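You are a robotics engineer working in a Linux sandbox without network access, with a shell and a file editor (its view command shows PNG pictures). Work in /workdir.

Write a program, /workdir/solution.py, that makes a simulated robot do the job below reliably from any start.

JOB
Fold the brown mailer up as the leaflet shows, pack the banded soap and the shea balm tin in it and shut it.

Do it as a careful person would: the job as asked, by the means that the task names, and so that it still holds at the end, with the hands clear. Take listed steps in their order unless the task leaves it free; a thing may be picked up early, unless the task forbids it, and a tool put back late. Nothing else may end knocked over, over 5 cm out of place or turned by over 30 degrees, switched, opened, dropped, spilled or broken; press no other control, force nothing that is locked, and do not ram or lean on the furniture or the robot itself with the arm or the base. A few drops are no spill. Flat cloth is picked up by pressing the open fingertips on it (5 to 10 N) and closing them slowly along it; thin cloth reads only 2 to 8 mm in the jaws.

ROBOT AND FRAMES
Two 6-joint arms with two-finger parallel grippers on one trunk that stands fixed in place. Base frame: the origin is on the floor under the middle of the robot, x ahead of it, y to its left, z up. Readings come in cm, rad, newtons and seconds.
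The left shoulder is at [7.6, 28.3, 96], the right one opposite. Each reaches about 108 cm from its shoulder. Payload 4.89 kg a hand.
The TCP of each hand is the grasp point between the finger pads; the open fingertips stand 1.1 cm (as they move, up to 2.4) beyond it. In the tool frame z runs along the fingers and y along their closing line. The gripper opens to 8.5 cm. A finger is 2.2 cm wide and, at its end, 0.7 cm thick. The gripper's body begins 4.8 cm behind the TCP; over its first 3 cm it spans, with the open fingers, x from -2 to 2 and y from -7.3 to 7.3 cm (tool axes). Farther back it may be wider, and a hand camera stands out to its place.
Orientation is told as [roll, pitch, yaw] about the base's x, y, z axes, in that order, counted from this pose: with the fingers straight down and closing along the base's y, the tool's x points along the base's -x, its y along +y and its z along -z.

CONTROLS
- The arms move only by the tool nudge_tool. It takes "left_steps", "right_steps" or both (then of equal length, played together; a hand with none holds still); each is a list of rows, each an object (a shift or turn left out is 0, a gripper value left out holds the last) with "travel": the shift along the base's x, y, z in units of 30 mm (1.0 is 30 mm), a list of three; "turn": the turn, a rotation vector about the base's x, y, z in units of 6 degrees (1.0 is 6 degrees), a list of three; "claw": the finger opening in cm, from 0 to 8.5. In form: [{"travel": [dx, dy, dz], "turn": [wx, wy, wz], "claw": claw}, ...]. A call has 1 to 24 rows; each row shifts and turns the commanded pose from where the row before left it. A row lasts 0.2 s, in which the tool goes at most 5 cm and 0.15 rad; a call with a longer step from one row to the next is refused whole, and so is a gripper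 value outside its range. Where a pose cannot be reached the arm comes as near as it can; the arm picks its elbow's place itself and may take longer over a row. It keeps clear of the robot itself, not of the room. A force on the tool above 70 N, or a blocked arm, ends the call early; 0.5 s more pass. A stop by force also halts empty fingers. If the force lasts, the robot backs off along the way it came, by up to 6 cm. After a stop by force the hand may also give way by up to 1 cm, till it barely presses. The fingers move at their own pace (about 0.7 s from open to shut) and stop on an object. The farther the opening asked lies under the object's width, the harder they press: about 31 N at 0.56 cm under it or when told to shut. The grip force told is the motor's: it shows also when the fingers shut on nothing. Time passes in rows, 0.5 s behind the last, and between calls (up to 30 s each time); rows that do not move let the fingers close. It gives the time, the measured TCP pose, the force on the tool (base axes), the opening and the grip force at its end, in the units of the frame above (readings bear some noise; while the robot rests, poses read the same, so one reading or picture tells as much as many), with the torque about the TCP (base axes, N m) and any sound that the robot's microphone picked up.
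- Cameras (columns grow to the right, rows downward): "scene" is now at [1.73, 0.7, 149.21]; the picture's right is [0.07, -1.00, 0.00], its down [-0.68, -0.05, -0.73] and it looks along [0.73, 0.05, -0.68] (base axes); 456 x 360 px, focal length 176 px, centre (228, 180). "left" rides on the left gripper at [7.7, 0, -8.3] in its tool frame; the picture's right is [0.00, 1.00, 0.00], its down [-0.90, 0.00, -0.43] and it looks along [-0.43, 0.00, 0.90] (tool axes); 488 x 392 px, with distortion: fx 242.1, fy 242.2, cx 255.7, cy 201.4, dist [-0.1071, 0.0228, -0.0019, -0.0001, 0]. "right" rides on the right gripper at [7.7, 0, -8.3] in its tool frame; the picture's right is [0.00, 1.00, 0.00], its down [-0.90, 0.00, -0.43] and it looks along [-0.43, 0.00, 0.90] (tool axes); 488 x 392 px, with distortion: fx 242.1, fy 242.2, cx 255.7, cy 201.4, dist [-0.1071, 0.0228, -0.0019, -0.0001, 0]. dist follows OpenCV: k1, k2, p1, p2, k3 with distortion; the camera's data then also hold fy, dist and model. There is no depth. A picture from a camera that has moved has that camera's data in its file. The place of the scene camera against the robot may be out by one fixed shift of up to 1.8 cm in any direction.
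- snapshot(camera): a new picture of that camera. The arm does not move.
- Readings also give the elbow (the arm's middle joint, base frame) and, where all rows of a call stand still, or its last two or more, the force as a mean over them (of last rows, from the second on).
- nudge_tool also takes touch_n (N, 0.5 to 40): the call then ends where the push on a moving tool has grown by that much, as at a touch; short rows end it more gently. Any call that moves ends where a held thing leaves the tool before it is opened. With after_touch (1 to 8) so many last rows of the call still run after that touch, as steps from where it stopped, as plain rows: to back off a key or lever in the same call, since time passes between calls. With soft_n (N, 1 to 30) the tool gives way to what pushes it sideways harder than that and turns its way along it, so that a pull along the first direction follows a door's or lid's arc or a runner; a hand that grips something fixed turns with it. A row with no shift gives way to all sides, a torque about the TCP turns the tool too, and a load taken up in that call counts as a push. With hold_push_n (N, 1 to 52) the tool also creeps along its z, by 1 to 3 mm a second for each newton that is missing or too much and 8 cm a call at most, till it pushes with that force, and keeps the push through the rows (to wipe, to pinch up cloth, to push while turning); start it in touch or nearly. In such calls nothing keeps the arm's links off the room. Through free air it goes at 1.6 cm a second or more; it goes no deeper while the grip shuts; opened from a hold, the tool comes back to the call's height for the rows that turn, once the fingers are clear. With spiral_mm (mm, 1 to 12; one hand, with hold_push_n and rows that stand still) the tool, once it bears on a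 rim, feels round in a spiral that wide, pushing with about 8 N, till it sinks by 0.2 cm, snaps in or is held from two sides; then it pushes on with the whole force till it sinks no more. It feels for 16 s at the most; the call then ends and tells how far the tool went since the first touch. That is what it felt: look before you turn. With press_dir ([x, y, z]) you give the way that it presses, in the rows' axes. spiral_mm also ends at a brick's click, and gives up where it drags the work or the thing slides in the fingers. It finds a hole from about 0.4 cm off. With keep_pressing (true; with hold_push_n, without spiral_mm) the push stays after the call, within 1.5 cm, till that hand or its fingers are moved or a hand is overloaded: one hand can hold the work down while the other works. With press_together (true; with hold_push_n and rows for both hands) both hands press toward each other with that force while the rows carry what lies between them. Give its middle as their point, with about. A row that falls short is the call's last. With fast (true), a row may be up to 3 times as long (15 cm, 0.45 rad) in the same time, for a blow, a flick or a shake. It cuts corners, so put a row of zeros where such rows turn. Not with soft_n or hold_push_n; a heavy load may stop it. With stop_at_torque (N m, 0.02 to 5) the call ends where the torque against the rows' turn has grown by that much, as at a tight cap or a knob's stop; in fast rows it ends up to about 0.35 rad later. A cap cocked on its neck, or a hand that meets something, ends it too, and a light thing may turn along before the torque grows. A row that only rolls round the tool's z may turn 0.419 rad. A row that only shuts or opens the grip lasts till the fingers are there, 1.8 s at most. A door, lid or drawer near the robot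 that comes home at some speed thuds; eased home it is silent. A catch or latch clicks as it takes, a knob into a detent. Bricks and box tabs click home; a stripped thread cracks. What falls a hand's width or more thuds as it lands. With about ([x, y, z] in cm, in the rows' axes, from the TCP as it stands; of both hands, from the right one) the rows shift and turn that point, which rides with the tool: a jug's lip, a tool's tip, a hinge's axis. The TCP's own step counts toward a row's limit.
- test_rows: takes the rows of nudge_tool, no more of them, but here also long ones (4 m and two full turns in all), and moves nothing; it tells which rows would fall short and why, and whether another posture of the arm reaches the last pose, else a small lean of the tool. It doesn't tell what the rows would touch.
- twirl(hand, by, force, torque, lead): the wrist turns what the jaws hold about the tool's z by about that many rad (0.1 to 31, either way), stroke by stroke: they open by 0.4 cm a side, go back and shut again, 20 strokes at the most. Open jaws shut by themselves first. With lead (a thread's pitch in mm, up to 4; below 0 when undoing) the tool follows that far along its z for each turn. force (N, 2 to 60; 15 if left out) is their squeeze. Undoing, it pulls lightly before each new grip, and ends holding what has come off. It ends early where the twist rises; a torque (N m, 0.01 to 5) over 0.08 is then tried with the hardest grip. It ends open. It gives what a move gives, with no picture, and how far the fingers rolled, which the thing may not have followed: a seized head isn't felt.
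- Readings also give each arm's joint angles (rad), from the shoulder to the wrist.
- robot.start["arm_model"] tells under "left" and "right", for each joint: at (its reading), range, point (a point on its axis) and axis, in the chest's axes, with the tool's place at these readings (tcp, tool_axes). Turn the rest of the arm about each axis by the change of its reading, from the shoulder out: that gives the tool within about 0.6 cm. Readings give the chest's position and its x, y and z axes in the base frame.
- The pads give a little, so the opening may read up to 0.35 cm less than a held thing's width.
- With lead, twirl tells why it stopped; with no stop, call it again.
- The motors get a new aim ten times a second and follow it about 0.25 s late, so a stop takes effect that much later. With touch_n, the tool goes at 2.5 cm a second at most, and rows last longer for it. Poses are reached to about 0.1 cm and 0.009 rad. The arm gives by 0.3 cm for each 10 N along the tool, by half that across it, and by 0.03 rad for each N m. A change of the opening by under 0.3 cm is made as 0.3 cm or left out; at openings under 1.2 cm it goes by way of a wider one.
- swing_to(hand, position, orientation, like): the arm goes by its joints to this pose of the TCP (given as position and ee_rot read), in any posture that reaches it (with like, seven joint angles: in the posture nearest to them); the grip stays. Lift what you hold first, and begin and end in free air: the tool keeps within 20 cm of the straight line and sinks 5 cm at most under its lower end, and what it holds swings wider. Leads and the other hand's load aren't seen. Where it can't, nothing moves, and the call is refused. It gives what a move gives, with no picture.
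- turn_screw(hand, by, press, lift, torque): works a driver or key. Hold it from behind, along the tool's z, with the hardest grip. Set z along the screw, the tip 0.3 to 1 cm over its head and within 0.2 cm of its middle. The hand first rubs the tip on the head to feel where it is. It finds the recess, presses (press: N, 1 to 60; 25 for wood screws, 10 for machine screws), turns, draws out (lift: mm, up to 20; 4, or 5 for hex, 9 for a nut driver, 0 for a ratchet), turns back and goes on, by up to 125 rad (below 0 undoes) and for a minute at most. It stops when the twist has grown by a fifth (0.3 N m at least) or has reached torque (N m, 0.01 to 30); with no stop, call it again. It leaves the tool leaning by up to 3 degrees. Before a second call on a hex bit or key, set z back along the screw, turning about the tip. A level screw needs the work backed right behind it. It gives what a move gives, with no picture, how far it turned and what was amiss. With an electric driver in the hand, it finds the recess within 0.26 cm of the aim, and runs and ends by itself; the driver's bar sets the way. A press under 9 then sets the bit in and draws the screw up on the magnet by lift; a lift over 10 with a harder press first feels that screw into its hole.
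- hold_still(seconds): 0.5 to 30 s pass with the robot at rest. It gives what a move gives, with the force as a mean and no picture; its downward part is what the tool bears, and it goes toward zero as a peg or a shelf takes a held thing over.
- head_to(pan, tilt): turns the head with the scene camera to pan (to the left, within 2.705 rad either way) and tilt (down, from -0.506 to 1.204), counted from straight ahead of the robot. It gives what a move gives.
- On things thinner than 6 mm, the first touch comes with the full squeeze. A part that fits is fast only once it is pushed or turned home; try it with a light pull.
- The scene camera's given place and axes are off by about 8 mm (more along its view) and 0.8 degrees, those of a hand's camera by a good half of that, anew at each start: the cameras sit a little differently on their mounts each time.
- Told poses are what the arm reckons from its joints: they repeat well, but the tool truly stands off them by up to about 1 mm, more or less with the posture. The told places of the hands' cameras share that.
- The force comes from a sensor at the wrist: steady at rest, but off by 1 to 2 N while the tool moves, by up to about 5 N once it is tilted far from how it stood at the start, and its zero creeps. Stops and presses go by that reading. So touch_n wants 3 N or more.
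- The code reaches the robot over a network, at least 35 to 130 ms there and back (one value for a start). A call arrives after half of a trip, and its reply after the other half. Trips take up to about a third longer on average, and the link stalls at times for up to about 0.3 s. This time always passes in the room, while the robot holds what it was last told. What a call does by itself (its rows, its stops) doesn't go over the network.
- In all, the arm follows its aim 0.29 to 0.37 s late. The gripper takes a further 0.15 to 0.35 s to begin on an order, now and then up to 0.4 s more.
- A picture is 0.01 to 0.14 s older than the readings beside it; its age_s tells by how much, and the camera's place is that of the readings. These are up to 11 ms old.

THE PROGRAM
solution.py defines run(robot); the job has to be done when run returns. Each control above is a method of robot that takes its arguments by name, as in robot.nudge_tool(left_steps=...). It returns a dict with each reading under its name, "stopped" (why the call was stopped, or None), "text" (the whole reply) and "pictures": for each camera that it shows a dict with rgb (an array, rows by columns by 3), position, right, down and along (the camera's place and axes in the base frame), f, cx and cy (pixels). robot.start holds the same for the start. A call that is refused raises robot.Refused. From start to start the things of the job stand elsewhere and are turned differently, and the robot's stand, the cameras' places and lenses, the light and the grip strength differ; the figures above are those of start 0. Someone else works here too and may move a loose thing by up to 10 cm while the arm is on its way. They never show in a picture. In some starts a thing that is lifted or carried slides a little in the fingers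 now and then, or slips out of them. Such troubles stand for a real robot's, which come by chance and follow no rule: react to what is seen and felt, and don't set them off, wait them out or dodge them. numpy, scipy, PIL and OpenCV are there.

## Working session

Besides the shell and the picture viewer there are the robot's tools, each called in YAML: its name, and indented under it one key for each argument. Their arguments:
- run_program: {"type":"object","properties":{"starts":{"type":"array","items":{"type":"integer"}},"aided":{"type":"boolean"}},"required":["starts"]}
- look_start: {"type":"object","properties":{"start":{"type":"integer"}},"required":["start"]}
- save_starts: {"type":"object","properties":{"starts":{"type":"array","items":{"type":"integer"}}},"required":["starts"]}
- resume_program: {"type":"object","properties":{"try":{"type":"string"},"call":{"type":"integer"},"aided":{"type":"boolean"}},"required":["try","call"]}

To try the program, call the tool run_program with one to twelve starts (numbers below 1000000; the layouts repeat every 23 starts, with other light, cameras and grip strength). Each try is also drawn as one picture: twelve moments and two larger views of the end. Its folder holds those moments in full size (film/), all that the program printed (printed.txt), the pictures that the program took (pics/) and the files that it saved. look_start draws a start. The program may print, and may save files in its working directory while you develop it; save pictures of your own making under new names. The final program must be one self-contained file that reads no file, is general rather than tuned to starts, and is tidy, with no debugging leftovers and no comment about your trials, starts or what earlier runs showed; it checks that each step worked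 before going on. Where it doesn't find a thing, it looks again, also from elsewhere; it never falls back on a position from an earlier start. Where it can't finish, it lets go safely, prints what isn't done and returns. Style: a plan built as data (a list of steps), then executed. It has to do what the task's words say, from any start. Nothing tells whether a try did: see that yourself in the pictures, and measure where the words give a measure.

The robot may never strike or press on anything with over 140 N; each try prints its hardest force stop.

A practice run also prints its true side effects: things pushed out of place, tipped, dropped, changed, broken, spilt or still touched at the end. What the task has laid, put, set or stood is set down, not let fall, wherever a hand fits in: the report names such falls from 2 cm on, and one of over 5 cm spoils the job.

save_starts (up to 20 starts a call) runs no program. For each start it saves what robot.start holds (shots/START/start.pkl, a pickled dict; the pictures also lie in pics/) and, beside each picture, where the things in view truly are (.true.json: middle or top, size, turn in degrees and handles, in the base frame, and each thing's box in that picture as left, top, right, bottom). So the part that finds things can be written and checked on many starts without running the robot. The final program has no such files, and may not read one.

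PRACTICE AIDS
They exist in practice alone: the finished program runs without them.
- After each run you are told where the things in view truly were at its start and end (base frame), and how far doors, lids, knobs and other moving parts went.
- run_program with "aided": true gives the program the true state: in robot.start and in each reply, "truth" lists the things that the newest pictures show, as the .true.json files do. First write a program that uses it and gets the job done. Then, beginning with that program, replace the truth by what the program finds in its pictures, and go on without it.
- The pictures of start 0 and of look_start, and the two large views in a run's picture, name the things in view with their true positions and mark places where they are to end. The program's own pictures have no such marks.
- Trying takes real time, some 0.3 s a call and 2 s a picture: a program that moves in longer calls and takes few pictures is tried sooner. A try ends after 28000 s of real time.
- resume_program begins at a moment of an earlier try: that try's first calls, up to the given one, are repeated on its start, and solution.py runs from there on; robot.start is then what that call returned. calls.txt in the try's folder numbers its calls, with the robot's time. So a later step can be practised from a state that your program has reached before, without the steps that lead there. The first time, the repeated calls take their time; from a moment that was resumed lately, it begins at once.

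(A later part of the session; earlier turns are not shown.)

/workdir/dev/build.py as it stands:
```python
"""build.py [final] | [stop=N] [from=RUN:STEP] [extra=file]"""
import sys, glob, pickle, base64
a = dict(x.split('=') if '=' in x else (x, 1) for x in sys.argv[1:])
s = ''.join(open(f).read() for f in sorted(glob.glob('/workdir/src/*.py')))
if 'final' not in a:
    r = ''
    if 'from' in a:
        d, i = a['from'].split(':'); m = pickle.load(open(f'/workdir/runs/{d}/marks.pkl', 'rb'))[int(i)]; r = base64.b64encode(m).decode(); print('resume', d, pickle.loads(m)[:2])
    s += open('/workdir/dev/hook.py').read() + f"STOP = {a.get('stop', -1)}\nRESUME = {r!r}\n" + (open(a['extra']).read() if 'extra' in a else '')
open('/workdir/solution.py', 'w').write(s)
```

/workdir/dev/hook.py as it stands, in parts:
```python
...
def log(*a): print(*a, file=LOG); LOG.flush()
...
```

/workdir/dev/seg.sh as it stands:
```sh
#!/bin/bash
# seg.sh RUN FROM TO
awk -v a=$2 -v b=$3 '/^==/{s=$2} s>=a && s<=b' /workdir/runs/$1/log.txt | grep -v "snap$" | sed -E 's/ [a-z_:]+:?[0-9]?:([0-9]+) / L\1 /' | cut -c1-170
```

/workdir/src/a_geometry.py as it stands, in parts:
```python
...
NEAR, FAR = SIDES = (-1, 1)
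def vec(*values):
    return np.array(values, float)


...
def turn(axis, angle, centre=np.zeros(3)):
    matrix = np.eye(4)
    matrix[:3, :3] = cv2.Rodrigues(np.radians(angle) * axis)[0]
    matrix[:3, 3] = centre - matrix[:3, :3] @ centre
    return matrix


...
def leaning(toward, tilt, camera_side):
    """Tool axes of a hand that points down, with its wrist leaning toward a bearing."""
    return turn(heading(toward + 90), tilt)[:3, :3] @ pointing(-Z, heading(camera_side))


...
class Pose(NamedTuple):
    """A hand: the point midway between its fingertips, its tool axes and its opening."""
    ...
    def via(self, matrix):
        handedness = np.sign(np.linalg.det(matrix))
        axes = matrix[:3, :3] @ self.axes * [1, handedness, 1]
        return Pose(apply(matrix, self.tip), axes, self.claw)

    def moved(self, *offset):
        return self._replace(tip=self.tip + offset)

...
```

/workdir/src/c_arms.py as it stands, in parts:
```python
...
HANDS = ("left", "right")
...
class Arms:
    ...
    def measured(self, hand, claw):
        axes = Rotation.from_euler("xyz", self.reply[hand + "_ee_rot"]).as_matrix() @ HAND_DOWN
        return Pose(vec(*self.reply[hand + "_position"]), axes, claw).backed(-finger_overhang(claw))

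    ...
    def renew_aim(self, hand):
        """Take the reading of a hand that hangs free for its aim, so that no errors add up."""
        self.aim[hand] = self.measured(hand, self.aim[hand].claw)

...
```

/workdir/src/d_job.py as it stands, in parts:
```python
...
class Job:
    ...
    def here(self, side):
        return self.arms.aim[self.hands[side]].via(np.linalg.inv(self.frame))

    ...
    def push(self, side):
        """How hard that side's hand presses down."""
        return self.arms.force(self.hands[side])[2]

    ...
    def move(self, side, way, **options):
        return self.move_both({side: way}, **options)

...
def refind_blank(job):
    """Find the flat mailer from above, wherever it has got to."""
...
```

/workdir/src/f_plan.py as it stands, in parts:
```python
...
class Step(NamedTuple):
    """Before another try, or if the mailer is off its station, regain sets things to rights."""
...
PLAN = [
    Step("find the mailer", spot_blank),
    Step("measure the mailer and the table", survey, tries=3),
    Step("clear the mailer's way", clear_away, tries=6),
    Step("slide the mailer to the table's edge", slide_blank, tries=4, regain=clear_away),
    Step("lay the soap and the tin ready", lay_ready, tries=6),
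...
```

```bash
cd /workdir && dev/seg.sh 051_start21 9 12 | head -60; echo; dev/seg.sh 051_start4 9 13
```

```text
== 9 hold the front wall (call 112)
#113 L725 F(4.0 -7.0 5.6) w4.00
#114 L726 F(4.1 -5.7 3.4) w4.00
#115 L1198 F(4.1 -5.2 3.5) w0.28 F=90 B=93
UNMOVED True
#118 L1201 F(4.1 -5.2 3.5) w0.32 f[-0 -2 15]
== 10 turn the near side to its hand (call 118)
#119 L1236 F(2.1 -1.2 3.5) w0.28 f[1 -3 13] OFF(1.2 5.2 y30 t0) B=91
== 11 fold the near ears in (call 119)
#120 L1377 N(-6.9 -1.7 1.6) f[1 -0 12] OFF(0.2 0.2 y1 t0) rfe=128
#121 L1377 N(-5.6 -2.7 1.6) f[1 -0 13] rfe=160
#122 L1378 f[1 0 12]
#123 L1379 N(-16.2 -2.6 4.6) f[1 -0 14] rfe=94
#124 L1377 N(-5.5 2.8 1.6) f[0 0 12] B=89 rbe=154
#125 L1378 f[0 1 12] B=87
#126 L1379 N(-16.3 2.6 4.6) f[-0 1 12] rbe=90
#127 L738 N(-5.0 -7.8 31.1) f[-1 1 13]
== 12 roll the near side (call 128)
#129 L1395 N(-22.5 0.1 2.5) w4.56 F(4.3 -5.2 4.0) w0.28 OFF(0.3 -0.0 y-1 t2) F=88
#130 L1396 N(-17.7 0.4 3.0) w5.08 n[-31 5 3] f[25 -4 7] OFF(1.6 -0.1 y0 t3) F=91 ro=3 rt=2 ri=5
#131 L1397 n[-30 5 3] F(4.7 -5.2 3.3) w0.32 f[26 -3 9] OFF(1.6 -0.1 y0 t0) ro=-0
#132 L1398 N(-6.1 0.1 10.5) w4.60 f[2 1 8] OFF(0.8 -0.0 y-1 t0)
#133 L1399 N(-21.6 0.1 4.6) w4.60 f[2 1 7] rt=-1 ri=27
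#134 L1400 N(-10.6 0.1 6.5) w4.76 f[3 1 8] rt=10 ri=108
#135 L1401 N(-7.6 0.1 6.5) w4.68 f[3 1 8] ro=2 rt=8 ri=129
#136 L1402 N(-6.8 0.1 4.7) w4.64 f[0 1 7] rt=0 ri=67
#137 L1403 N(-7.5 0.1 1.0) w3.12 f[1 2 7]
#138 L1404 N(-7.9 0.1 1.1) w2.44 f[1 2 7]
#139 L1405 N(-8.2 0.1 1.2) w1.72 f[1 2 6]
#140 L1406 N(-8.5 0.1 1.2) w0.44 f[1 2 7] rfe=80 rbe=80
PRINT roll the near side: the fingers missed the card
#141 L1550 N(-8.6 0.1 1.2) w2.48 f[0 2 6]
#142 L1552 N(-8.6 0.1 12.2) w2.48 f[-1 2 6]
FAILED
end F=91 B=87 L=-8 rw=3 T=-1 lbe=-44 rbe=80 lfe=-1 rfe=80 ro=2 rt=0 ri=67 real 448 s

== 9 hold the front wall (call 129)
#130 L725 F(4.0 -6.9 5.6) w4.00 OFF(-0.1 -0.2 y0 t0)
#131 L726 F(4.0 -5.6 3.4) w4.00
#132 L1198 F(4.1 -5.1 3.5) w0.29 OFF(0.0 0.1 y0 t0) F=90 B=92
UNMOVED True
#135 L1201 F(4.1 -5.0 3.5) w0.29 f[0 -3 9]
== 10 turn the near side to its hand (call 135)
== 11 fold the near ears in (call 135)
#136 L1377 N(-7.6 -1.5 1.6) n[-4 1 1] f[-2 -1 11] lfe=120
#137 L1377 N(-5.5 -2.6 1.6) n[-3 2 2] f[-2 -1 11] lfe=162
#138 L1378 f[0 -1 9]
#139 L1379 N(-16.1 -2.6 4.6) f[-3 -1 12] lfe=94
#140 L1377 N(-5.4 2.7 1.6) n[-4 -0 1] f[-0 0 11] B=89 lbe=155
#141 L1378 n[-4 -0 1] f[-3 0 12] B=82 lbe=152
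#142 L1379 N(-16.2 2.7 4.6) f[-3 -0 12] lfe=76 lbe=88
#143 L738 N(-7.6 -6.5 31.0) f[-1 -1 10]
== 12 roll the near side (call 144)
#145 L1395 N(-22.6 0.1 2.6) w4.64 F(4.3 -5.5 4.2) w0.32 f[-2 -0 3] OFF(-0.0 -0.3 y-0 t7) F=93 ro=3 rt=2
#146 L1396 N(-16.5 0.1 2.6) w4.64 f[-2 -0 3]
#147 L1397 F(3.9 -5.5 3.5) w0.29 f[-0 -1 10] OFF(-0.1 -0.3 y-0 t0) F=90 lo=10 lt=5 li=4 ro=1
#148 L1398 N(-6.3 0.1 10.7) w4.68 n[-6 1 -0] f[-0 2 10] lo=90 lt=13 li=8 lfe=90 lbe=90
#149 L1399 N(-21.7 0.0 4.8) w4.64 f[1 0 9] lo=43 lt=4 li=1
#150 L1400 N(-10.7 0.1 6.6) w4.64 n[-4 2 0] f[-1 1 9] lo=90
#151 L1401 N(-7.8 0.1 6.6) w4.72 n[-6 1 2] f[-2 1 10] lt=34 li=11 lfe=92
#152 L1402 N(-6.9 0.1 5.0) w4.72 f[-1 -0 9] lt=90 li=16
#153 L1403 N(-7.6 0.1 1.1) w3.08 f[1 0 9] B=84 lt=93 li=64
#154 L1404 N(-7.9 0.1 1.1) w2.48 n[4 -1 -1] f[-0 -0 9] li=70 lfe=89
#155 L1405 N(-8.3 0.1 1.2) w1.64 f[-1 0 8] lt=74 li=98
#156 L1406 N(-8.6 0.2 1.2) w0.95 f[-1 0 9] lt=71 li=110
#157 L1408 N(-8.6 0.1 1.3) w3.04 f[-0 -1 9] lt=75 li=104
#158 L1409 N(-8.6 0.1 7.3) w3.04 f[-0 0 8]
== 13 lock the near side (call 158)
#159 L1418 N(-8.4 0.2 7.3) f[-3 -0 10]
#160 L1420 N(-8.4 0.1 7.2) f[0 1 8] B=89 lt=92 li=88 heard: click
#161 L1423 N(-14.3 -4.9 11.0) f[0 0 8]
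```

```bash
cd /workdir && grep -c "limit at 70" runs/04[3-9]*/log.txt runs/05*/log.txt | grep -v ":0"; ls bak; for r in 045_start9 047_start4 050_start4; do echo "--- $r"; awk '/^def pushing_ways/,/^# -----/' runs/$r/solution.py | head -48; done
```

```text
runs/045_start4/log.txt:2
runs/050_start21/log.txt:2
runs/051_start13/log.txt:6
src_044
src_050
src_051
--- 045_start9
--- 047_start4
--- 050_start4
```

```bash
cd /workdir && for r in 045_start9 045_start23 045_start4 047_start4 047_start16 047_start13 050_start4 050_start13 050_start16 050_start21 051_start16 051_start12 051_start21; do echo "--- $r"; awk '/^==/{s=$3} s=="slide"' runs/$r/log.txt | grep -v snap | grep -v "^==" | grep "slide_" | awk '{ $2=""; print }' | grep -vE " (5\.[6-9]|6\.[0-3])\)" | cut -c1-110 | head -8; done
```

```text
--- 045_start9
#41  N(13.4 -0.3 0.2) n[-0 3 2] OFF(-2.0 -2.9 y-13 t0)
#45  N(-11.2 3.3 0.0) OFF(3.6 -1.1 y6 t0)
--- 045_start23
#41  N(13.5 -0.4 0.0) OFF(-1.9 -2.8 y-13 t0)
#45  N(-14.2 -1.8 0.3) n[-0 -4 8] OFF(0.7 1.8 y-6 t0)
--- 045_start4
#41  N(13.5 0.0 0.2) OFF(-1.8 -2.7 y-12 t0)
#45  N(-15.8 -0.9 0.0) n[0 -2 4] OFF(-0.4 2.3 y-10 t0)
#49  N(-12.5 4.3 0.0) n[-2 1 3] OFF(2.2 -0.7 y3 t0)
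--- 047_start4
--- 047_start16
--- 047_start13
--- 050_start4
--- 050_start13
--- 050_start16
--- 050_start21
#45  N(9.6 2.4 -0.0) n[3 2 5] OFF(-5.5 -1.3 y8 t0)
#49  N(-13.2 -0.8 0.0) n[-1 3 5] OFF(1.9 -3.2 y-15 t0)
#53  N(16.3 1.7 -0.0) n[-1 -5 8] OFF(0.4 4.0 y-15 t0)
#57  N(6.3 5.7 0.0) n[3 0 5] OFF(-7.9 -0.7 y-2 t0)
#61  N(-10.3 5.9 0.0) n[-1 -1 3] OFF(4.1 -0.4 y1 t0) stopped in row 24 (right hand): the force on the tool pas
#70  N(9.1 -5.9 -0.0) n[2 -1 3] OFF(-4.4 1.8 y7 t0)
#74  N(-13.1 6.3 2.7) OFF(1.4 -0.1 y-0 t0)
--- 051_start16
#48  N(-14.7 6.9 -0.0) n[-1 -1 6]
#49  N(-12.2 2.7 -0.0) n[-2 3 5] OFF(2.5 -1.6 y8 t0)
#53  N(14.7 6.9 0.0) OFF(0.1 -0.1 y0 t0)
#54  N(12.1 2.8 0.1) n[2 2 3] OFF(-2.5 -1.6 y-8 t0)
--- 051_start12
#32  N(-14.8 6.9 -0.0) n[1 -1 4]
#33  N(-10.6 -7.6 -0.0) n[-2 2 6] OFF(5.1 -5.2 y-32 t0)
#37  N(-14.7 6.9 -0.0) n[-0 -2 5] OFF(-0.0 -0.1 y0 t0)
#38  N(-12.3 -3.7 -0.0) n[-1 3 6] OFF(3.4 -3.9 y-24 t0)
#42  N(14.6 -6.9 -0.0) n[-2 -2 6] OFF(-0.1 -0.2 y-0 t0)
#43  N(11.0 -2.4 -0.0) n[2 -4 7] OFF(-3.3 3.3 y-3 t0)
#47  N(14.9 6.8 0.0) n[-0 -0 4] OFF(-0.1 -0.0 y-0 t0)
#48  N(11.3 6.0 -0.0) n[1 0 4] OFF(-3.0 -0.4 y-1 t0)
--- 051_start21
#45  N(14.8 6.7 -0.0) n[-2 -1 4]
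#46  N(2.5 -1.4 -0.0) OFF(-13.0 -1.7 y20 t0)
#50  N(-14.6 6.9 -0.0) n[0 -2 6] OFF(-0.1 0.0 y-0 t0)
#51  N(-10.5 -7.5 -0.0) n[-3 3 6] OFF(4.8 -5.5 y-31 t0)
#55  N(14.8 -6.8 -0.0) OFF(-0.0 0.0 y0 t0)
#56  N(13.9 2.0 -0.0) n[-0 -3 4] OFF(-1.1 4.6 y-15 t0)
#60  N(14.8 6.7 -0.0) n[-0 -1 4] OFF(0.1 0.1 y0 t0)
#61  N(6.2 5.7 -0.0) n[2 0 3] OFF(-7.9 -0.5 y-1 t0)
```

```bash
cd /workdir && cat > dev/x1.py <<'EOF'

def experiment(job):
    for h in HANDS: job.arms.renew_aim(h)
    job.arms.aim[job.near] = job.arms.measured(job.near, 0)
    refind_blank(job)
    for side_ in (270, 180):
      for lean, stride, press in ((0, 0.5, 0.17), (0, 0.25, 0.17), (5, 0.5, 0.17), (10, 0.5, 0.17), (0, 0.5, 0.4)):
        res = []
        f = Pose(vec(-19.5, -11, 0), leaning(0, 0, side_)); heel = f.tip + vec(1, 1, 0) * (0.7 if side_ == 270 else 1.1)
        f = f.via(turn(Y, lean, heel)).moved(0, 0, -press)
        job.move(NEAR, [f.moved(0, 0, 5), f.moved(0, 0, 1), f.moved(0, 0, 1)])
        res.append(job.move(NEAR, [f, f], stride=0.3, touch_n=25))
        end = f.moved(4, 3.5, 0)
        for n in (12, 20, 30, 40):
            t = job.move(NEAR, [end], stride=stride, touch_n=n); res.append((n, t))
            if not t: break
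            job.move(NEAR, [f.moved(*(job.here(NEAR).tip - f.tip) * (1, 1, 0))])
        log('RES', side_, lean, stride, press, res)
        job.move(NEAR, [job.here(NEAR).moved(0, 0, 4)])
PLAN[3] = Step(PLAN[3].name, experiment)
EOF
python3 dev/build.py stop=4 from=051_start13:3 extra=dev/x1.py
```

```text
resume 051_start13 ("slide the mailer to the table's edge", 43)
```

resume_program:
  try: "051_start13"
  call: 64
  aided: true

```text
start 13: the program ran to its end; ended at 303 s after 112 calls; force stops 0; side effects: none; picture: runs/052_start13/film.png
truly, at the start (base frame, cm): brown mailer middle [72.2, 18.9, 74.2], turned -21.0 degrees; banded soap middle [95.1, -6.5, 75.0], turned -119.0 degrees; brown mailer inside top [72.4, 19.3, 74.3], turned -21.0 degrees; shea balm tin middle [102.7, 16.1, 74.9], turned -137.0 degrees; brown mailer left lid wing middle [68.9, 37.4, 74.2], turned to -0.0 degrees (shut 90.0, open 0.0); brown mailer left back ear middle [65.1, 30.2, 74.2], turned to -0.0 degrees (shut 90.0, open 0.0); brown mailer lid middle [78.0, 33.8, 74.2], turned to 0.0 degrees (shut 90.0, open 0.0); brown mailer tuck flap middle [80.7, 40.8, 74.1], turned to 0.0 degrees (shut 90.0, open 0.0); gift tray middle [53.0, 49.5, 75.4], turned -45.0 degrees; brown mailer back wall middle [75.2, 26.5, 74.2], turned to -0.0 degrees (shut 90.0, open 0.0); brown mailer left outer wall middle [61.3, 23.2, 74.2], turned to -0.0 degrees (shut 90.0, open 0.0); brown mailer left wall top middle [58.3, 24.4, 74.2], turned to -0.0 degrees (shut 90.0, open 0.0); brown mailer left inner wall middle [55.3, 25.5, 74.2], turned to -0.0 degrees (shut 90.0, open 0.0); brown mailer right lid wing middle [87.2, 30.3, 74.2], turned to -0.0 degrees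 (shut 90.0, open 0.0); mailer leaflet middle [100.1, 46.6, 87.3], turned -43.0 degrees; brown mailer right back ear middle [85.1, 22.4, 74.2], turned to -0.0 degrees (shut 90.0, open 0.0)
truly, at the end (base frame, cm): brown mailer middle [70.3, 17.3, 74.2], turned -44.0 degrees; banded soap middle [76.0, 62.6, 75.0], turned -70.0 degrees; brown mailer inside top [70.6, 17.6, 74.3], turned -44.0 degrees; shea balm tin middle [76.5, 50.6, 74.9], turned -108.0 degrees; brown mailer left front ear middle [57.1, 19.1, 74.2], turned to 0.0 degrees (shut 90.0, open 0.0); brown mailer left inner wall middle [57.4, 30.0, 74.2], turned to -0.0 degrees (shut 90.0, open 0.0); brown mailer left wall top middle [59.6, 27.8, 74.2], turned to 0.0 degrees (shut 90.0, open 0.0); brown mailer left outer wall middle [62.0, 25.5, 74.2], turned to 0.0 degrees (shut 90.0, open 0.0); brown mailer front wall middle [64.7, 11.5, 74.2], turned to 0.0 degrees (shut 90.0, open 0.0); brown mailer left back ear middle [68.2, 30.4, 74.2], turned to 0.0 degrees (shut 90.0, open 0.0); brown mailer back wall middle [76.0, 23.0, 74.2], turned to 0.0 degrees (shut 90.0, open 0.0); brown mailer left lid wing middle [74.5, 35.5, 74.2], turned to 0.0 degrees (shut 90.0, open 0.0); gift tray middle [53.0, 49.5, 75.4], turned -45.0 degrees; brown mailer right front ear middle [72.5, 4.1, 74.2], turned to 0.0 degrees (shut 90.0, open 0.0); brown mailer right outer wall middle [78.7, 9.1, 74.2], turned to -0.0 degrees (shut 90.0, open 0.0); brown mailer lid middle [81.5, 28.7, 74.2], turned to 0.0 degrees (shut 90.0, open 0.0)
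truly, parts that move: brown mailer left lid wing turns from 90 (shut) to 0 (open) degrees: -0 at the start, -0 to -0 on the way, 0 at the end; brown mailer left back ear turns from 90 (shut) to 0 (open) degrees: -0 at the start, -0 to -0 on the way, 0 at the end; brown mailer lid turns from 90 (shut) to 0 (open) degrees: 0 at the start, 0 to 0 on the way, 0 at the end; brown mailer tuck flap turns from 90 (shut) to 0 (open) degrees: 0 at the start, 0 to 0 on the way, 0 at the end; brown mailer back wall turns from 90 (shut) to 0 (open) degrees: -0 at the start, -0 to -0 on the way, 0 at the end; brown mailer left outer wall turns from 90 (shut) to 0 (open) degrees: -0 at the start, -0 to -0 on the way, 0 at the end; brown mailer left wall top turns from 90 (shut) to 0 (open) degrees: -0 at the start, -0 to -0 on the way, 0 at the end; brown mailer left inner wall turns from 90 (shut) to 0 (open) degrees: -0 at the start, -0 to -0 on the way, -0 at the end
```

```bash
cd /workdir && grep RES runs/052_start13/log.txt; grep -v RES runs/052_start13/log.txt | head -24 | cut -c1-110
```

```text
RES 270 0 0.5 0.17 [False, (12, True), (20, True), (30, True), (40, True)]
RES 270 0 0.25 0.17 [False, (12, True), (20, True), (30, True), (40, True)]
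RES 270 5 0.5 0.17 [False, (12, True), (20, True), (30, True), (40, True)]
RES 270 10 0.5 0.17 [False, (12, True), (20, True), (30, True), (40, True)]
RES 270 0 0.5 0.4 [False, (12, True), (20, True), (30, True), (40, True)]
RES 180 0 0.5 0.17 [False, (12, True), (20, True), (30, True), (40, True)]
RES 180 0 0.25 0.17 [False, (12, True), (20, True), (30, True), (40, True)]
RES 180 5 0.5 0.17 [False, (12, True), (20, True), (30, True), (40, True)]
RES 180 10 0.5 0.17 [False, (12, True), (20, True), (30, True), (40, True)]
RES 180 0 0.5 0.4 [False, (12, True), (20, True), (30, True), (40, True)]
== 3 slide the mailer to the table's edge (call 43)
#44 look:7:738 N(0.0 2.5 36.4) OFF(-1.3 -2.2 y-23 t0) soap(-12.1 42.2 1.1 y130 t0) tin(-7.4 31.2 1.0 y92 t0)
#45 look:7:740 snap
#46 experi:1655 N(-19.6 -11.0 0.9) OFF(-0.2 -0.0 y0 t0)
#47 experi:1656 N(-19.6 -11.0 -0.1)
#48 experi:1659 N(-18.0 -9.8 -0.2) touch
#49 experi:1661 N(-18.1 -9.8 -0.1) n[2 -4 0]
#50 experi:1659 N(-17.9 -9.8 -0.2) n[1 -3 -1] touch
#51 experi:1661 N(-18.0 -9.8 -0.2) n[2 -6 -2]
#52 experi:1659 N(-17.7 -9.8 -0.2) touch
#53 experi:1661 N(-17.7 -9.8 -0.1)
#54 experi:1659 N(-17.2 -9.8 -0.3) touch
#55 experi:1661 N(-17.2 -9.8 -0.2)
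#56 experi:1663 N(-17.3 -9.8 3.8)
#57 experi:1655 N(-19.6 -11.0 0.8)
#58 experi:1656 N(-19.6 -11.0 -0.2)
#59 experi:1659 N(-18.0 -9.8 -0.3) touch
#60 experi:1661 N(-18.1 -9.8 -0.2) n[0 -4 -2]
#61 experi:1659 N(-18.0 -9.8 -0.1) n[-0 -3 -0] touch
#62 experi:1661 N(-18.0 -9.8 -0.1) n[3 -6 -1]
#63 experi:1659 N(-17.7 -9.8 -0.2) touch
#64 experi:1661 N(-17.7 -9.8 -0.2)
#65 experi:1659 N(-17.2 -9.8 -0.3) touch
#66 experi:1661 N(-17.2 -9.8 -0.3)
```

```bash
cd /workdir && cat > dev/x1.py <<'EOF'

def experiment(job):
    for h in HANDS: job.arms.renew_aim(h)
    job.arms.aim[job.near] = job.arms.measured(job.near, 0)
    refind_blank(job)
    for at, by in (((-17.5, -7.6), (2.5, 1.0)), ((-19, 8), (2, 2))):
     for side_ in (270, 180):
      for lean, stride, press in ((0, 0.5, 0.17), (0, 0.2, 0.17), (5, 0.5, 0.17), (10, 0.5, 0.17), (-8, 0.5, 0.17)):
        res = []
        f = Pose(vec(*at, 0), leaning(0, 0, side_)); heel = f.tip + np.sign(lean) * vec(1, 1, 0) * (0.7 if side_ == 270 else 1.1)
        f = f.via(turn(Y, lean, heel)).moved(0, 0, -press)
        job.move(NEAR, [f.moved(0, 0, 5), f.moved(0, 0, 1), f.moved(0, 0, 1)])
        res.append(job.move(NEAR, [f, f], stride=0.3, touch_n=25)); res.append(round(job.push(NEAR)))
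        end = f.moved(*by, 0)
        for n in (12, 20, 30):
            t = job.move(NEAR, [end], stride=stride, touch_n=n); res.append((n, t))
            if not t: break
            job.move(NEAR, [f.moved(*(job.here(NEAR).tip - f.tip) * (1, 1, 0))])
        log('RES', at, side_, lean, stride, press, res)
        job.move(NEAR, [job.here(NEAR).moved(0, 0, 4)])
PLAN[3] = Step(PLAN[3].name, experiment)
EOF
python3 dev/build.py stop=4 from=051_start13:3 extra=dev/x1.py
```

```text
resume 051_start13 ("slide the mailer to the table's edge", 43)
```

resume_program:
  try: "051_start13"
  call: 64
  aided: false

```text
start 13: the program ran to its end; ended at 356 s after 151 calls; force stops 0; side effects: none; picture: runs/053_start13/film.png
truly, at the start (base frame, cm): brown mailer middle [72.2, 18.9, 74.2], turned -21.0 degrees; banded soap middle [95.1, -6.5, 75.0], turned -119.0 degrees; brown mailer inside top [72.4, 19.3, 74.3], turned -21.0 degrees; shea balm tin middle [102.7, 16.1, 74.9], turned -137.0 degrees; brown mailer left lid wing middle [68.9, 37.4, 74.2], turned to -0.0 degrees (shut 90.0, open 0.0); brown mailer left back ear middle [65.1, 30.2, 74.2], turned to -0.0 degrees (shut 90.0, open 0.0); brown mailer lid middle [78.0, 33.8, 74.2], turned to 0.0 degrees (shut 90.0, open 0.0); brown mailer tuck flap middle [80.7, 40.8, 74.1], turned to 0.0 degrees (shut 90.0, open 0.0); gift tray middle [53.0, 49.5, 75.4], turned -45.0 degrees; brown mailer back wall middle [75.2, 26.5, 74.2], turned to -0.0 degrees (shut 90.0, open 0.0); brown mailer left outer wall middle [61.3, 23.2, 74.2], turned to -0.0 degrees (shut 90.0, open 0.0); brown mailer left wall top middle [58.3, 24.4, 74.2], turned to -0.0 degrees (shut 90.0, open 0.0);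 brown mailer left inner wall middle [55.3, 25.5, 74.2], turned to -0.0 degrees (shut 90.0, open 0.0); brown mailer right lid wing middle [87.2, 30.3, 74.2], turned to -0.0 degrees (shut 90.0, open 0.0); mailer leaflet middle [100.1, 46.6, 87.3], turned -43.0 degrees; brown mailer right back ear middle [85.1, 22.4, 74.2], turned to -0.0 degrees (shut 90.0, open 0.0)
truly, at the end (base frame, cm): brown mailer middle [70.3, 17.3, 74.2], turned -44.0 degrees; banded soap middle [76.0, 62.6, 75.0], turned -70.0 degrees; brown mailer inside top [70.6, 17.6, 74.3], turned -44.0 degrees; shea balm tin middle [76.5, 50.6, 74.9], turned -108.0 degrees; brown mailer left back ear middle [68.2, 30.4, 74.2], turned to 0.0 degrees (shut 90.0, open 0.0); brown mailer left lid wing middle [74.5, 35.5, 74.2], turned to 0.0 degrees (shut 90.0, open 0.0); brown mailer left inner wall middle [57.4, 30.0, 74.2], turned to -0.0 degrees (shut 90.0, open 0.0); brown mailer left wall top middle [59.6, 27.8, 74.2], turned to 0.0 degrees (shut 90.0, open 0.0); brown mailer left outer wall middle [62.0, 25.5, 74.2], turned to 0.0 degrees (shut 90.0, open 0.0); gift tray middle [53.0, 49.5, 75.4], turned -45.0 degrees; brown mailer back wall middle [76.0, 23.0, 74.2], turned to 0.0 degrees (shut 90.0, open 0.0); brown mailer lid middle [81.5, 28.7, 74.2], turned to 0.0 degrees (shut 90.0, open 0.0); brown mailer left front ear middle [57.1, 19.1, 74.2], turned to 0.0 degrees (shut 90.0, open 0.0); brown mailer tuck flap middle [86.8, 34.0, 74.2], turned to 0.0 degrees (shut 90.0, open 0.0); brown mailer front wall middle [64.7, 11.5, 74.2], turned to 0.0 degrees (shut 90.0, open 0.0); brown mailer right lid wing middle [88.5, 21.8, 74.2], turned to 0.0 degrees (shut 90.0, open 0.0)
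truly, parts that move: brown mailer left lid wing turns from 90 (shut) to 0 (open) degrees: -0 at the start, -0 to -0 on the way, 0 at the end; brown mailer left back ear turns from 90 (shut) to 0 (open) degrees: -0 at the start, -0 to -0 on the way, 0 at the end; brown mailer lid turns from 90 (shut) to 0 (open) degrees: 0 at the start, 0 to 0 on the way, 0 at the end; brown mailer tuck flap turns from 90 (shut) to 0 (open) degrees: 0 at the start, 0 to 0 on the way, 0 at the end; brown mailer back wall turns from 90 (shut) to 0 (open) degrees: -0 at the start, -0 to -0 on the way, 0 at the end; brown mailer left outer wall turns from 90 (shut) to 0 (open) degrees: -0 at the start, -0 to -0 on the way, 0 at the end; brown mailer left wall top turns from 90 (shut) to 0 (open) degrees: -0 at the start, -0 to -0 on the way, 0 at the end; brown mailer left inner wall turns from 90 (shut) to 0 (open) degrees: -0 at the start, -0 to -0 on the way, -0 at the end
```

```bash
cd /workdir && grep RES runs/053_start13/log.txt
```

```text
RES (-17.5, -7.6) 270 0 0.5 0.17 [False, 6, (12, True), (20, True), (30, True)]
RES (-17.5, -7.6) 270 0 0.2 0.17 [False, 14, (12, True), (20, False)]
RES (-17.5, -7.6) 270 5 0.5 0.17 [False, 5, (12, True), (20, True), (30, False)]
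RES (-17.5, -7.6) 270 10 0.5 0.17 [False, 5, (12, True), (20, True), (30, False)]
RES (-17.5, -7.6) 270 -8 0.5 0.17 [False, 5, (12, True), (20, True), (30, False)]
RES (-17.5, -7.6) 180 0 0.5 0.17 [False, 4, (12, True), (20, True), (30, True)]
RES (-17.5, -7.6) 180 0 0.2 0.17 [False, 14, (12, True), (20, True), (30, False)]
RES (-17.5, -7.6) 180 5 0.5 0.17 [False, 14, (12, True), (20, True), (30, True)]
RES (-17.5, -7.6) 180 10 0.5 0.17 [False, 6, (12, True), (20, True), (30, False)]
RES (-17.5, -7.6) 180 -8 0.5 0.17 [False, 5, (12, True), (20, True), (30, False)]
RES (-19, 8) 270 0 0.5 0.17 [False, 7, (12, True), (20, True), (30, False)]
RES (-19, 8) 270 0 0.2 0.17 [False, 6, (12, True), (20, False)]
RES (-19, 8) 270 5 0.5 0.17 [False, 10, (12, True), (20, True), (30, False)]
RES (-19, 8) 270 10 0.5 0.17 [False, 10, (12, True), (20, False)]
RES (-19, 8) 270 -8 0.5 0.17 [False, 5, (12, True), (20, False)]
RES (-19, 8) 180 0 0.5 0.17 [False, 9, (12, True), (20, True), (30, False)]
RES (-19, 8) 180 0 0.2 0.17 [False, 12, (12, False)]
RES (-19, 8) 180 5 0.5 0.17 [False, 13, (12, True), (20, False)]
RES (-19, 8) 180 10 0.5 0.17 [False, 6, (12, True), (20, True), (30, False)]
RES (-19, 8) 180 -8 0.5 0.17 [False, 6, (12, True), (20, True), (30, False)]
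```

```bash
cd /workdir && grep -h "^z " runs/04[5-9]*/log.txt runs/05*/log.txt | cut -c1-120
```

```text
z 74.06 work [-3.   6.2] 0 span (np.float64(-50.0), np.float64(31.5)) near right
z 73.99 work [-13.    6.2] 0 span (np.float64(-50.0), np.float64(21.5)) near right
z 74.00 work [0.  8.5] -30 span (np.float64(-34.5), np.float64(50.0)) near left
z 74.00 work [0.  8.5] -30 span (np.float64(-44.0), np.float64(50.0)) near left
z 73.99 work [2.  8.5] -30 span (np.float64(-27.5), np.float64(50.0)) near left
z 74.02 work [0.  8.5] -30 span (np.float64(-33.0), np.float64(50.0)) near left
z 74.01 work [2.  8.5] -30 span (np.float64(-24.5), np.float64(38.5)) near left
z 74.06 work [-3.  5.] 25 span (np.float64(-34.5), np.float64(28.5)) near right
z 73.88 work [4.  8.5] -30 span (np.float64(-22.5), np.float64(40.5)) near left
z 73.97 work [-2.   8.5] -30 span (np.float64(-28.5), np.float64(34.5)) near left
z 73.98 work [-22.   5.] 25 span (np.float64(-44.5), np.float64(19.0)) near right
z 74.00 work [0.  8.5] -30 span (np.float64(-41.0), np.float64(22.0)) near left
z 74.07 work [-3.  5.] 25 span (np.float64(-34.5), np.float64(29.0)) near right
z 73.88 work [4.  8.5] -30 span (np.float64(-22.5), np.float64(40.5)) near left
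z 73.97 work [-1.   8.5] -30 span (np.float64(-28.5), np.float64(34.5)) near left
z 73.99 work [-22.   5.] 25 span (np.float64(-44.5), np.float64(19.0)) near right
z 74.00 work [0.  8.5] -30 span (np.float64(-41.0), np.float64(22.0)) near left
```

```bash
cd /workdir && cat dev/dryall.sh; cat dev/dry.py | head -120; cat dev/ed.py
```

```text
#!/bin/bash
cd /workdir; python3 dev/build.py $X; L=${@:-$(seq 0 22)}
for i in $L; do echo $i; done | OMP_NUM_THREADS=1 xargs -P 2 -I{} sh -c 'python3 dev/dry.py {} > /tmp/dry{}.txt 2>&1'
for i in $L; do grep -v "tilt 0 w\|wrist low 3\.[0-9] w.$\|fold 19\|fold 18.[6-9]" /tmp/dry$i.txt | grep -v "^  File\|^    [a-z~ ].*[=~^]" | tail -24 | tr -s ' ' | sed 's/the shea balm //; s/the banded //; s/<attempt:[0-9]*//; s/^start [0-9]* //' | tr '\n' '|'; echo; done
"""dry run of solution.py with faked vision: checks reach, roll, arm gap, table/tray/leaflet clearance"""
import sys, os, importlib.util
os.environ['CANON'] = '0'
sys.path.insert(0, '/workdir/dev')
from mock import *
TRAY = {15: ([49.5, 60.1, 75.4], -45), 21: ([62.5, 27.5, 75.4], -90)}
def dry(i):
    spec = importlib.util.spec_from_file_location('sol', '/workdir/solution.py'); m = importlib.util.module_from_spec(spec); spec.loader.exec_module(m)
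    r = Mock(i); T = {t['name']: t for t in r.start.pop('truth')}; r.o.pop('truth')
    c, y = TRAY.get(i) or (T['gift tray']['centre'], T['gift tray']['yaw'])
    tb = m.shift(*c[:2], 74) @ m.turn(m.Z, y) @ m.shift(0, -19.4, 0); inv = np.linalg.inv(tb); r.tn = tb[:3, 1]; r.tc = r.tn @ tb[:3, 3]
    def boxd(P, lo, hi):
        d = np.maximum(np.array(lo) - P, P - np.array(hi)); return np.linalg.norm(np.maximum(d, 0), axis=-1) + np.minimum(d.max(-1), 0)
    def things(P):
        Q = m.apply(inv, P); L = m.apply(m.turn(m.X, 35, m.vec(0, 42, 0)), Q)
        return np.minimum(boxd(Q, (-9.7, 5, -9), (9.7, 33.8, 2.8)), boxd(L, (LEAF, 42, -2), (68, 44, 33)))
    table = r.above; r.above = lambda P: np.minimum(table(P), things(P))
    true = {id(m.BLANK): T['brown mailer'], id(m.BAND): T['banded soap'], id(m.LABEL): T['shea balm tin']}
    m.search = lambda p, look, *a: m.Find(0.9, m.vec(*true[id(look)]['centre'][:2], 74), true[id(look)]['yaw'] * (look is not m.LABEL))
    m.fit_roughly = m.fit_finely = lambda p, s, *a: dict(s)
    class Pic:
        def __init__(s, shot, cast=None): s.shot = s.cast = None
        def at(s, P, st): return np.where((things(P) < 0)[..., None], [0.3, 0.3, -1], 0)
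    class Ed:
        def __init__(s, *a): pass
        def agreement(s, *a): return 1
    m.has_moved = lambda *a: False; m.overlap = lambda *a: 1; m.Picture = Pic; m.Edges = Ed; m.seen_angle = lambda p, st, f: st[f]
    m.brightening = lambda p, g, st: (lambda u: -np.sign(u - 40) * (r.job.state['handedness']) * ((abs(u - 76) < .6) | (abs(u - 10.5) < .6)))(m.apply(inv, g)[:, 0, 0])
    m.find_table_edge = lambda p, st, sh: tb @ m.shift(m.apply(inv, m.placing(st)[:3, 3])[0], 0, 0)
    b = T['brown mailer']
    m.bare_room = lambda p, g, st: np.min([things(g), m.distance_to(g, m.apply(m.shift(*b['centre']) @ m.turn(m.Z, b['yaw']), np.vstack([m.OUTLINE, m.OUTLINE / 2]))), m.distance_to(g, m.vec(T['banded soap']['centre'], T['shea balm tin']['centre'])) - 3.5, 76 - m.apply(inv, g)[..., 0]], 0) - 0.7
    def require(c, msg):
        if not c and any(w in msg for w in ('free spot', 'no view', 'slide into', 'is blocked', 'in the way')): raise m.Trouble(msg)
    m.require = require
    feel = m.feel_table; m.feel_table = lambda j, s: (feel(j, s), 74)[1]
    carry = m.carry; mv = m.Arms.move; m.Arms.move = lambda s, *a, **k: mv(s, *a, **k) or k.get('touch_n') == 4
    def cs(j, item, way, **k):
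        goal, a = way[-1], way[0]; t = true[id(item.look)]; Q = goal.axes @ a.axes.T; t['centre'] = goal.tcp + Q @ (t['centre'] - a.tcp); t['yaw'] += m.bearing(Q[:, 0])
        if V: print('   ', item.name, 'tilt %.0f' % np.degrees(np.arccos(min(1, -a.axes[2, 2]))), 'w', goal.claw, 'to', m.apply(inv, t['centre'])[:2].round(0))
        return carry(j, item, way, **k)
    m.carry = cs
    def more(C, note):
        j = r.job
        if not j.state or j.table is None: return
        M = np.vstack([m.apply(j.frame @ m.folding(n, j.state), m.RIMS[n][0][::4]) for n in ('lid', 'tuck', 'back', ('wing', 1), ('wing', -1))])
        I = m.vec(T['banded soap']['centre'], T['shea balm tin']['centre'])
        for h in C:
            if os.environ.get('FOOT') and 'back' in j.state or 'raise_back' in r.tag:
                if not any(w in r.tag for w in ('pick', 'carry')):
                    P = np.vstack([r.p[h] + hand_points(r.w[h]) @ r.R[h].T] + [np.linspace(*C[h]['caps'][n][:2], 6) - C[h]['caps'][n][2] * m.Z - (n == 'w1') * 2 * m.Z for n in ('w1', 'w2', 'w3', 'body', 'camhead')])
                    FOOT.extend(j.on_table(P[P[:, 2] < 77.3]) - (j.work[0, 3], 0, 0))
            for nm in ('fore', 'w1', 'w2', 'w3', 'camhead'):
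                a, b, rad = C[h]['caps'][nm]; P = np.linspace(a, b, 6)
                if not any(w in r.tag for w in ('back_wall', 'tuck', 'shut')): note(h + ' mailer', np.linalg.norm(P[:, None] - M, axis=2).min() - rad, 1.0, nm)
            if not any(w in r.tag for w in ('pick', 'carry', 'shut')):
                P = r.p[h] + hand_points(r.w[h]) @ r.R[h].T; note(h + ' item', np.maximum(m.span(P[:, None] - I) - (4.1, 2.3), P[:, 2:] - 76).min(), 1.0)
    r.more = more
    nxt = m.next_push; wr = m.Arms.within_reach
    def wr_(s, h, p):
        q = wr(s, h, p); a = np.linalg.norm(m.turn_vector(p.axes, q.axes))
        if a > 3.5: print('   guard', h, '#%d' % (r.n + 1), round(a), m.apply(np.linalg.inv(r.job.frame), p.tip).round(), 'slack', round(s.posture(h, p).slack))
        return q
    m.Arms.within_reach = wr_
    def np_(j):
        p = nxt(j)
        if p: F = j.frame @ m.turn(m.Z, np.degrees(p.angle), m.vec(p.pivot.real, p.pivot.imag, 0)); b['centre'] = F[:3, 3]; b['yaw'] = m.bearing(F[:, 1]) - 90
        if V: print('    push', p and p.length, m.apply(inv, m.vec(*b['centre']))[:2].round(1), round(b['yaw'] - y))
        return p
    m.next_push = np_
    m.run(r); print('dry', i, r.job.near, r.n, 'calls %.0f s' % r.o['clock'], 'shoulders', *m.apply(np.linalg.inv(r.job.table @ r.job.work), m.vec(*r.job.arms.shoulders.values()))[:, :2].round())
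V = os.environ.get('V'); LEAF = float(os.environ.get('LEAF', 25)); os.chdir('/tmp')
for i in sys.argv[1:]:
    FOOT = []; dry(int(i)); np.save(f'/tmp/foot{i}.npy', FOOT)
def sub(path, *pairs):
    path='/workdir/'+path; s=open(path).read()
    for a,b in pairs:
        if isinstance(a,tuple):
            assert s.count(a[0])==1,(a,s.count(a[0])); i=s.index(a[0]); j=s.index(a[1],i) if a[1] else len(s); s=s[:i]+b+s[j:]
        else:
            assert s.count(a)==1,(a,s.count(a)); s=s.replace(a,b)
    open(path,'w').write(s)
```

```bash
cd /workdir && V=1 dev/dryall.sh 21 12 4 2>&1 | cut -c1-200 | head -60
```

```text
 push 14 [43.8 11.3] 18| push 12 [41.6 5. ] -8| push 10 [41.1 10.1] -27| push 12 [52.1 4.7] -24| push None [52.1 4.7] -24| push None [52.1 4.7] -24| guard right #81 4 [-9. 8. 11.] slack 64| guard righ
 push 14 [40.1 7.8] 2| push 10 [50.3 8.4] 5| push 6.5 [45.5 8.5] -8| push 8 [42.7 5.1] -25| push None [42.7 5.1] -25| push None [42.7 5.1] -25|#66 press_on:1192<press_on_base:1288: left wrist low 2.5 
 tin tilt 5 w 4.6 to [33. 32.]| soap tilt 10 w 5.0 to [22. 34.]| push 14 [41. 4.1] -13| push 14 [41.4 11.2] -41| push 8 [43.7 5.5] -25| push 10 [52.7 8.7] -30| push None [52.7 8.7] -30| push None [52.
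```

```bash
cd /workdir && cat /tmp/dry21.txt | grep -v push | cut -c1-150; grep -v push /tmp/dry4.txt; for d in runs/04[4-9]* runs/05[01]*; do echo -n "$d "; awk '/^==/{s=$3$5} s=="rollnear"' $d/log.txt | sed -n 2p | cut -d' ' -f3- | cut -c1-120; echo; done | grep N
```

```text
    the shea balm tin tilt 0 w 4.6 to [70. 36.]
    the banded soap tilt 0 w 5.0 to [61. 37.]
   guard right #81 4 [-9.  8. 11.] slack 64
   guard right #81 6 [-9.  7. 11.] slack 64
   guard right #81 6 [-9.  6. 12.] slack 64
start 21 #81 raise_back_wall:1326<attempt:1560: right fold 18.6 
   guard right #82 6 [-9.  6. 12.] slack 64
   guard right #82 6 [-9.  7. 11.] slack 64
start 21 #82 raise_back_wall:1327<attempt:1560: right fold 18.7 
start 21 #83 raise_back_wall:1329<attempt:1560: right fold 18.8 
start 21 #84 raise_back_wall:1330<attempt:1560: right fold 19.4 
start 21 #99 raise_front_wall:1361<attempt:1560: left plate 1.8 w2
start 21 #184 let_go:1228<attempt:1560: right fold 19.1 
    the banded soap tilt 0 w 5.0 to [51. 10.]
    the shea balm tin tilt 0 w 4.6 to [57. 10.]
dry 21 right 263 calls 503 s shoulders [ 44. -67.] [-32. -32.]
    the shea balm tin tilt 5 w 4.6 to [33. 32.]
    the banded soap tilt 10 w 5.0 to [22. 34.]
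    the banded soap tilt 0 w 5.0 to [56.  9.]
    the shea balm tin tilt 0 w 4.6 to [51. 12.]
   guard left #248 6 [-1.  7. 21.] slack -2
dry 4 left 260 calls 489 s shoulders [-46. -64.] [ 36. -86.]
runs/048_start7 N(-22.4 0.0 2.7) w4.65 F(4.4 -5.5 3.9) w0.31 OFF(0.2 -0.4 y0 t6) ro=3 rt=2
runs/050_start16 N(-22.5 0.1 2.8) w4.61 F(4.2 -5.2 4.0) w0.32 OFF(0.1 -0.0 y1 t5) ro=3
runs/050_start21 N(-22.5 -0.0 2.6) w4.64 F(4.2 -5.2 4.0) w0.28 OFF(0.1 -0.1 y-0 t5) lo=3 lt=2
runs/051_start12 N(-22.5 0.0 2.7) w4.60 F(4.1 -5.2 4.0) w0.32 f[0 -2 4] OFF(0.2 -0.2 y0 t5) lo=3
runs/051_start16 N(-22.5 0.0 2.6) w4.64 F(4.3 -5.3 3.9) w0.32 OFF(0.1 -0.2 y1 t5) F=91 ro=3
runs/051_start21 N(-22.5 0.1 2.5) w4.56 F(4.3 -5.2 4.0) w0.28 OFF(0.3 -0.0 y-1 t2) F=88
runs/051_start4 N(-22.6 0.1 2.6) w4.64 F(4.3 -5.5 4.2) w0.32 f[-2 -0 3] OFF(-0.0 -0.3 y-0 t7) F=93 ro=3 rt=2
```

```bash
cd /workdir && for d in runs/04[4-9]* runs/05[01]*; do for k in near far; do l=$(awk -v k=$k '/^==/{s=$3$5$6} s=="fold" k "ears"' $d/log.txt | grep -v "snap\|look\|^==" | grep -oE "(OFF\([^)]*\)|[lr][fb]e=[0-9]+|B=[0-9]+)" | tr '\n' ' '); [ -n "$l" ] && echo "${d:5} $k $l"; done; done; for d in runs/04[4-9]* runs/05[01]*; do echo -n "$d "; awk '/^==/{s=$3$5} s=="rollfar"' $d/log.txt | sed -n 2p | cut -d' ' -f3- | cut -c1-120; echo; done | grep N; sed -n 1,60p dev/geo.py
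```

```text
044_start8 near lfe=113 lfe=157 lfe=92 B=87 lbe=156 lbe=155 B=86 lbe=90 
044_start8 far OFF(-0.1 -0.1 y1 t0) rfe=64 rfe=157 rfe=91 rbe=158 rbe=93 
045_start23 near OFF(0.2 0.1 y-0 t0) lfe=116 lfe=159 lfe=93 B=89 lbe=156 B=87 lbe=91 
045_start23 far OFF(-0.0 0.0 y1 t0) rfe=52 rfe=161 rfe=94 rbe=157 rbe=91 
045_start9 near lfe=110 lfe=154 lfe=90 OFF(0.3 0.1 y-0 t0) B=88 lbe=154 B=86 lbe=89 
045_start9 far OFF(0.1 -0.1 y0 t0) rfe=68 rfe=156 rfe=91 rbe=161 rbe=94 
048_start7 near lfe=117 lfe=161 lfe=94 B=87 lbe=154 lbe=90 
048_start7 far OFF(0.1 -0.2 y1 t0) rfe=53 rfe=156 rfe=91 B=89 rbe=161 rbe=94 
050_start16 near lfe=115 lfe=159 lfe=93 B=89 lbe=156 lbe=91 
050_start16 far OFF(0.0 0.2 y1 t0) rfe=50 rfe=160 rfe=93 rbe=156 rbe=91 
050_start21 near OFF(0.2 0.2 y1 t0) rfe=130 rfe=160 rfe=93 B=89 rbe=154 B=87 rbe=89 
050_start21 far lfe=90 B=89 lfe=156 lfe=91 lbe=161 lbe=94 
051_start12 near OFF(0.1 -0.1 y0 t0) rfe=126 rfe=155 rfe=91 B=88 rbe=155 B=86 rbe=90 
051_start12 far OFF(-0.1 0.1 y-1 t0) lfe=90 lfe=160 B=89 lfe=93 lbe=156 lbe=91 
051_start16 near lfe=100 lfe=158 lfe=92 B=89 lbe=156 B=87 lbe=91 
051_start16 far OFF(0.1 -0.2 y1 t0) rfe=67 rfe=155 rfe=90 rbe=162 rbe=95 
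051_start21 near OFF(0.2 0.2 y1 t0) rfe=128 rfe=160 rfe=94 B=89 rbe=154 B=87 rbe=90 
051_start4 near lfe=120 lfe=162 lfe=94 B=89 lbe=155 B=82 lbe=152 lfe=76 lbe=88 
051_start4 far OFF(-0.2 -0.2 y1 t0) rfe=51 rfe=152 rfe=88 rbe=163 rbe=95 
runs/048_start7 N(-8.8 -0.7 3.3) w0.96 F(22.6 0.1 2.6) w4.59 OFF(-0.0 -0.3 y-0 t7)
runs/050_start16 N(-8.9 -0.7 3.3) w0.96 F(22.6 0.0 2.6) w4.67 OFF(-0.1 0.0 y-0 t7)
runs/050_start21 N(-8.8 -0.8 3.2) w0.96 F(22.6 0.1 2.6) w4.60 OFF(-0.1 -0.3 y-0 t7)
runs/051_start12 N(-8.9 -0.8 3.3) w0.96 F(22.4 0.0 2.7) w4.60 OFF(-0.1 -0.1 y0 t7)
runs/051_start16 N(-8.8 -0.8 3.3) w0.96 F(22.6 0.1 2.5) w4.61 OFF(0.0 -0.4 y-0 t7)
runs/051_start4 N(-9.1 -0.7 3.3) w0.95 F(22.5 0.0 2.6) w4.61 OFF(-0.3 -0.4 y-0 t7)
import numpy as np, cv2
from scipy.spatial.transform import Rotation as Rot
def tip_length(w): return np.sqrt(5.7 ** 2 - (w / 2 - 0.6) ** 2) - 3.28
def box(u0, u1, v0, v1): return [(u0, v0), (u1, v0), (u1, v1), (u0, v1)]
POLY = dict(base=box(-8.8, 8.8, -5.15, 5.15), F=box(-8.5, 8.5, -10.9, -5.15), B=box(-8.5, 8.5, 5.15, 10.95), L=box(-7.7, 7.7, 10.95, 20.9), T=box(-7.15, 7.15, 20.9, 25.9))
H = dict(base=(None, (0, 0), 0), F=(None, (0, -5.15), 270), B=(None, (0, 5.15), 90), L=('B', (0, 10.95), 90), T=('L', (0, 20.9), 90))
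for c, s, a in (('l', -1, 180), ('r', 1, 0)):
    ear = [(8.5, 5.45), (13.1, 5.45), (13.1, 9.15), (10.6, 10.6), (8.5, 10.6)]
    for k, P in dict(o=box(8.8, 14.6, -4.75, 4.75), t=box(14.6, 15.25, -4.75, 4.75), i=box(15.25, 20.75, -4.7, 4.7), be=ear, fe=[(u, -v) for u, v in ear], w=[(7.7, 11.1), (12.45, 15.4), (12.45, 18.4), (7.7, 20.1)]).items():
        POLY[c + k] = [(u * s, v) for u, v in P]
    H.update({c + 'o': (None, (8.8 * s, 0), a), c + 't': (c + 'o', (14.6 * s, 0), a), c + 'i': (c + 't', (15.25 * s, 0), a), c + 'fe': ('F', (8.5 * s, 0), a), c + 'be': ('B', (8.5 * s, 0), a), c + 'w': ('L', (7.7 * s, 0), a)})
def cloud(P):
    P = np.array(P, np.float32); pts = [a + t * (b - a) for a, b in zip(P, np.roll(P, 1, 0)) for t in np.linspace(0, 1, int(np.linalg.norm(b - a) / 0.4) + 2)]
    pts += [(u, v) for u in np.arange(P[:, 0].min(), P[:, 0].max(), 0.6) for v in np.arange(P[:, 1].min(), P[:, 1].max(), 0.6) if cv2.pointPolygonTest(P, (float(u), float(v)), False) > 0]
    return np.c_[np.array(pts), np.full(len(pts), 0.15)]
CLOUD = {k: cloud(P) for k, P in POLY.items()}
def fold(name, P, ang):
    while name:
        parent, c, az = H[name]; c = np.array([*c, 0.15]); a = np.radians(az)
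        P = c + Rot.from_rotvec(np.radians(ang.get(name, 0)) * np.array([np.sin(a), -np.cos(a), 0])).apply(P - c); name = parent
    return P
def seg2(p, a, b):
    a = np.array(a); d = np.array(b) - a; t = np.clip((p - a) @ d / (d @ d), 0, 1)
    return np.linalg.norm(p - a - t[:, None] * d, axis=1)
def parts(P, w):
    """distances of tool-frame points (origin TCP) to the parts of the hand"""
    t = tip_length(w); x = abs(P[:, 0]); q = np.c_[abs(P[:, 1]), P[:, 2]]; h = w / 2
    slab = lambda d, hx: np.where((d > 0) & (x > hx), np.hypot(d, x - hx), np.maximum(d, x - hx))
    k = np.interp(w, [0, 8.5], [5.7, 6.7]), np.interp(w, [0, 8.5], [-7.0, -8.5])
    out = dict(pad=slab(np.minimum(seg2(q, (h + .35, t - .3), (h + .35, t - 3.5)) - .35, seg2(q, (h + .8, t - .9), (h + .8, t - 4.6)) - .5), 1.1),
               link=slab(np.minimum(seg2(q, (h + .9, t - 4.4), (h + 2.5, t - 5)), seg2(q, (h + 2.5, t - 5), k)) - .6, 1.35),
               knuckle=slab(seg2(q, (h + .9, t - 4.6), (1.3, -8)) - .6, 1.95), palm=slab(seg2(q, (0, -6.3), (2.3, -6.3)) - 1.5, 2))
    out['body'] = seg2(np.c_[np.hypot(P[:, 0], P[:, 1]), P[:, 2]], (0, -11), (0, -28)) - 4.0
    c = abs((P - [7.7 + .5, 0, -9.3]) @ np.array([[.9, 0, .43], [0, 1, 0], [-.43, 0, .9]]).T) - [2.1, 2.1, 1.2]
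    out['cam'] = np.minimum(np.linalg.norm(np.maximum(c, 0), axis=1) + np.minimum(c.max(1), 0), seg2(P, (7, 0, -11), (3, 0, -13)) - 1)
    return out
def touches(tcp, R, w, ang, lim=0.3):
    out = {}
    for n, P in CLOUD.items():
        for k, d in parts((fold(n, P, ang) - tcp) @ R, w).items():
            if d.min() < lim: out[k, n] = d.min()
    return out
```

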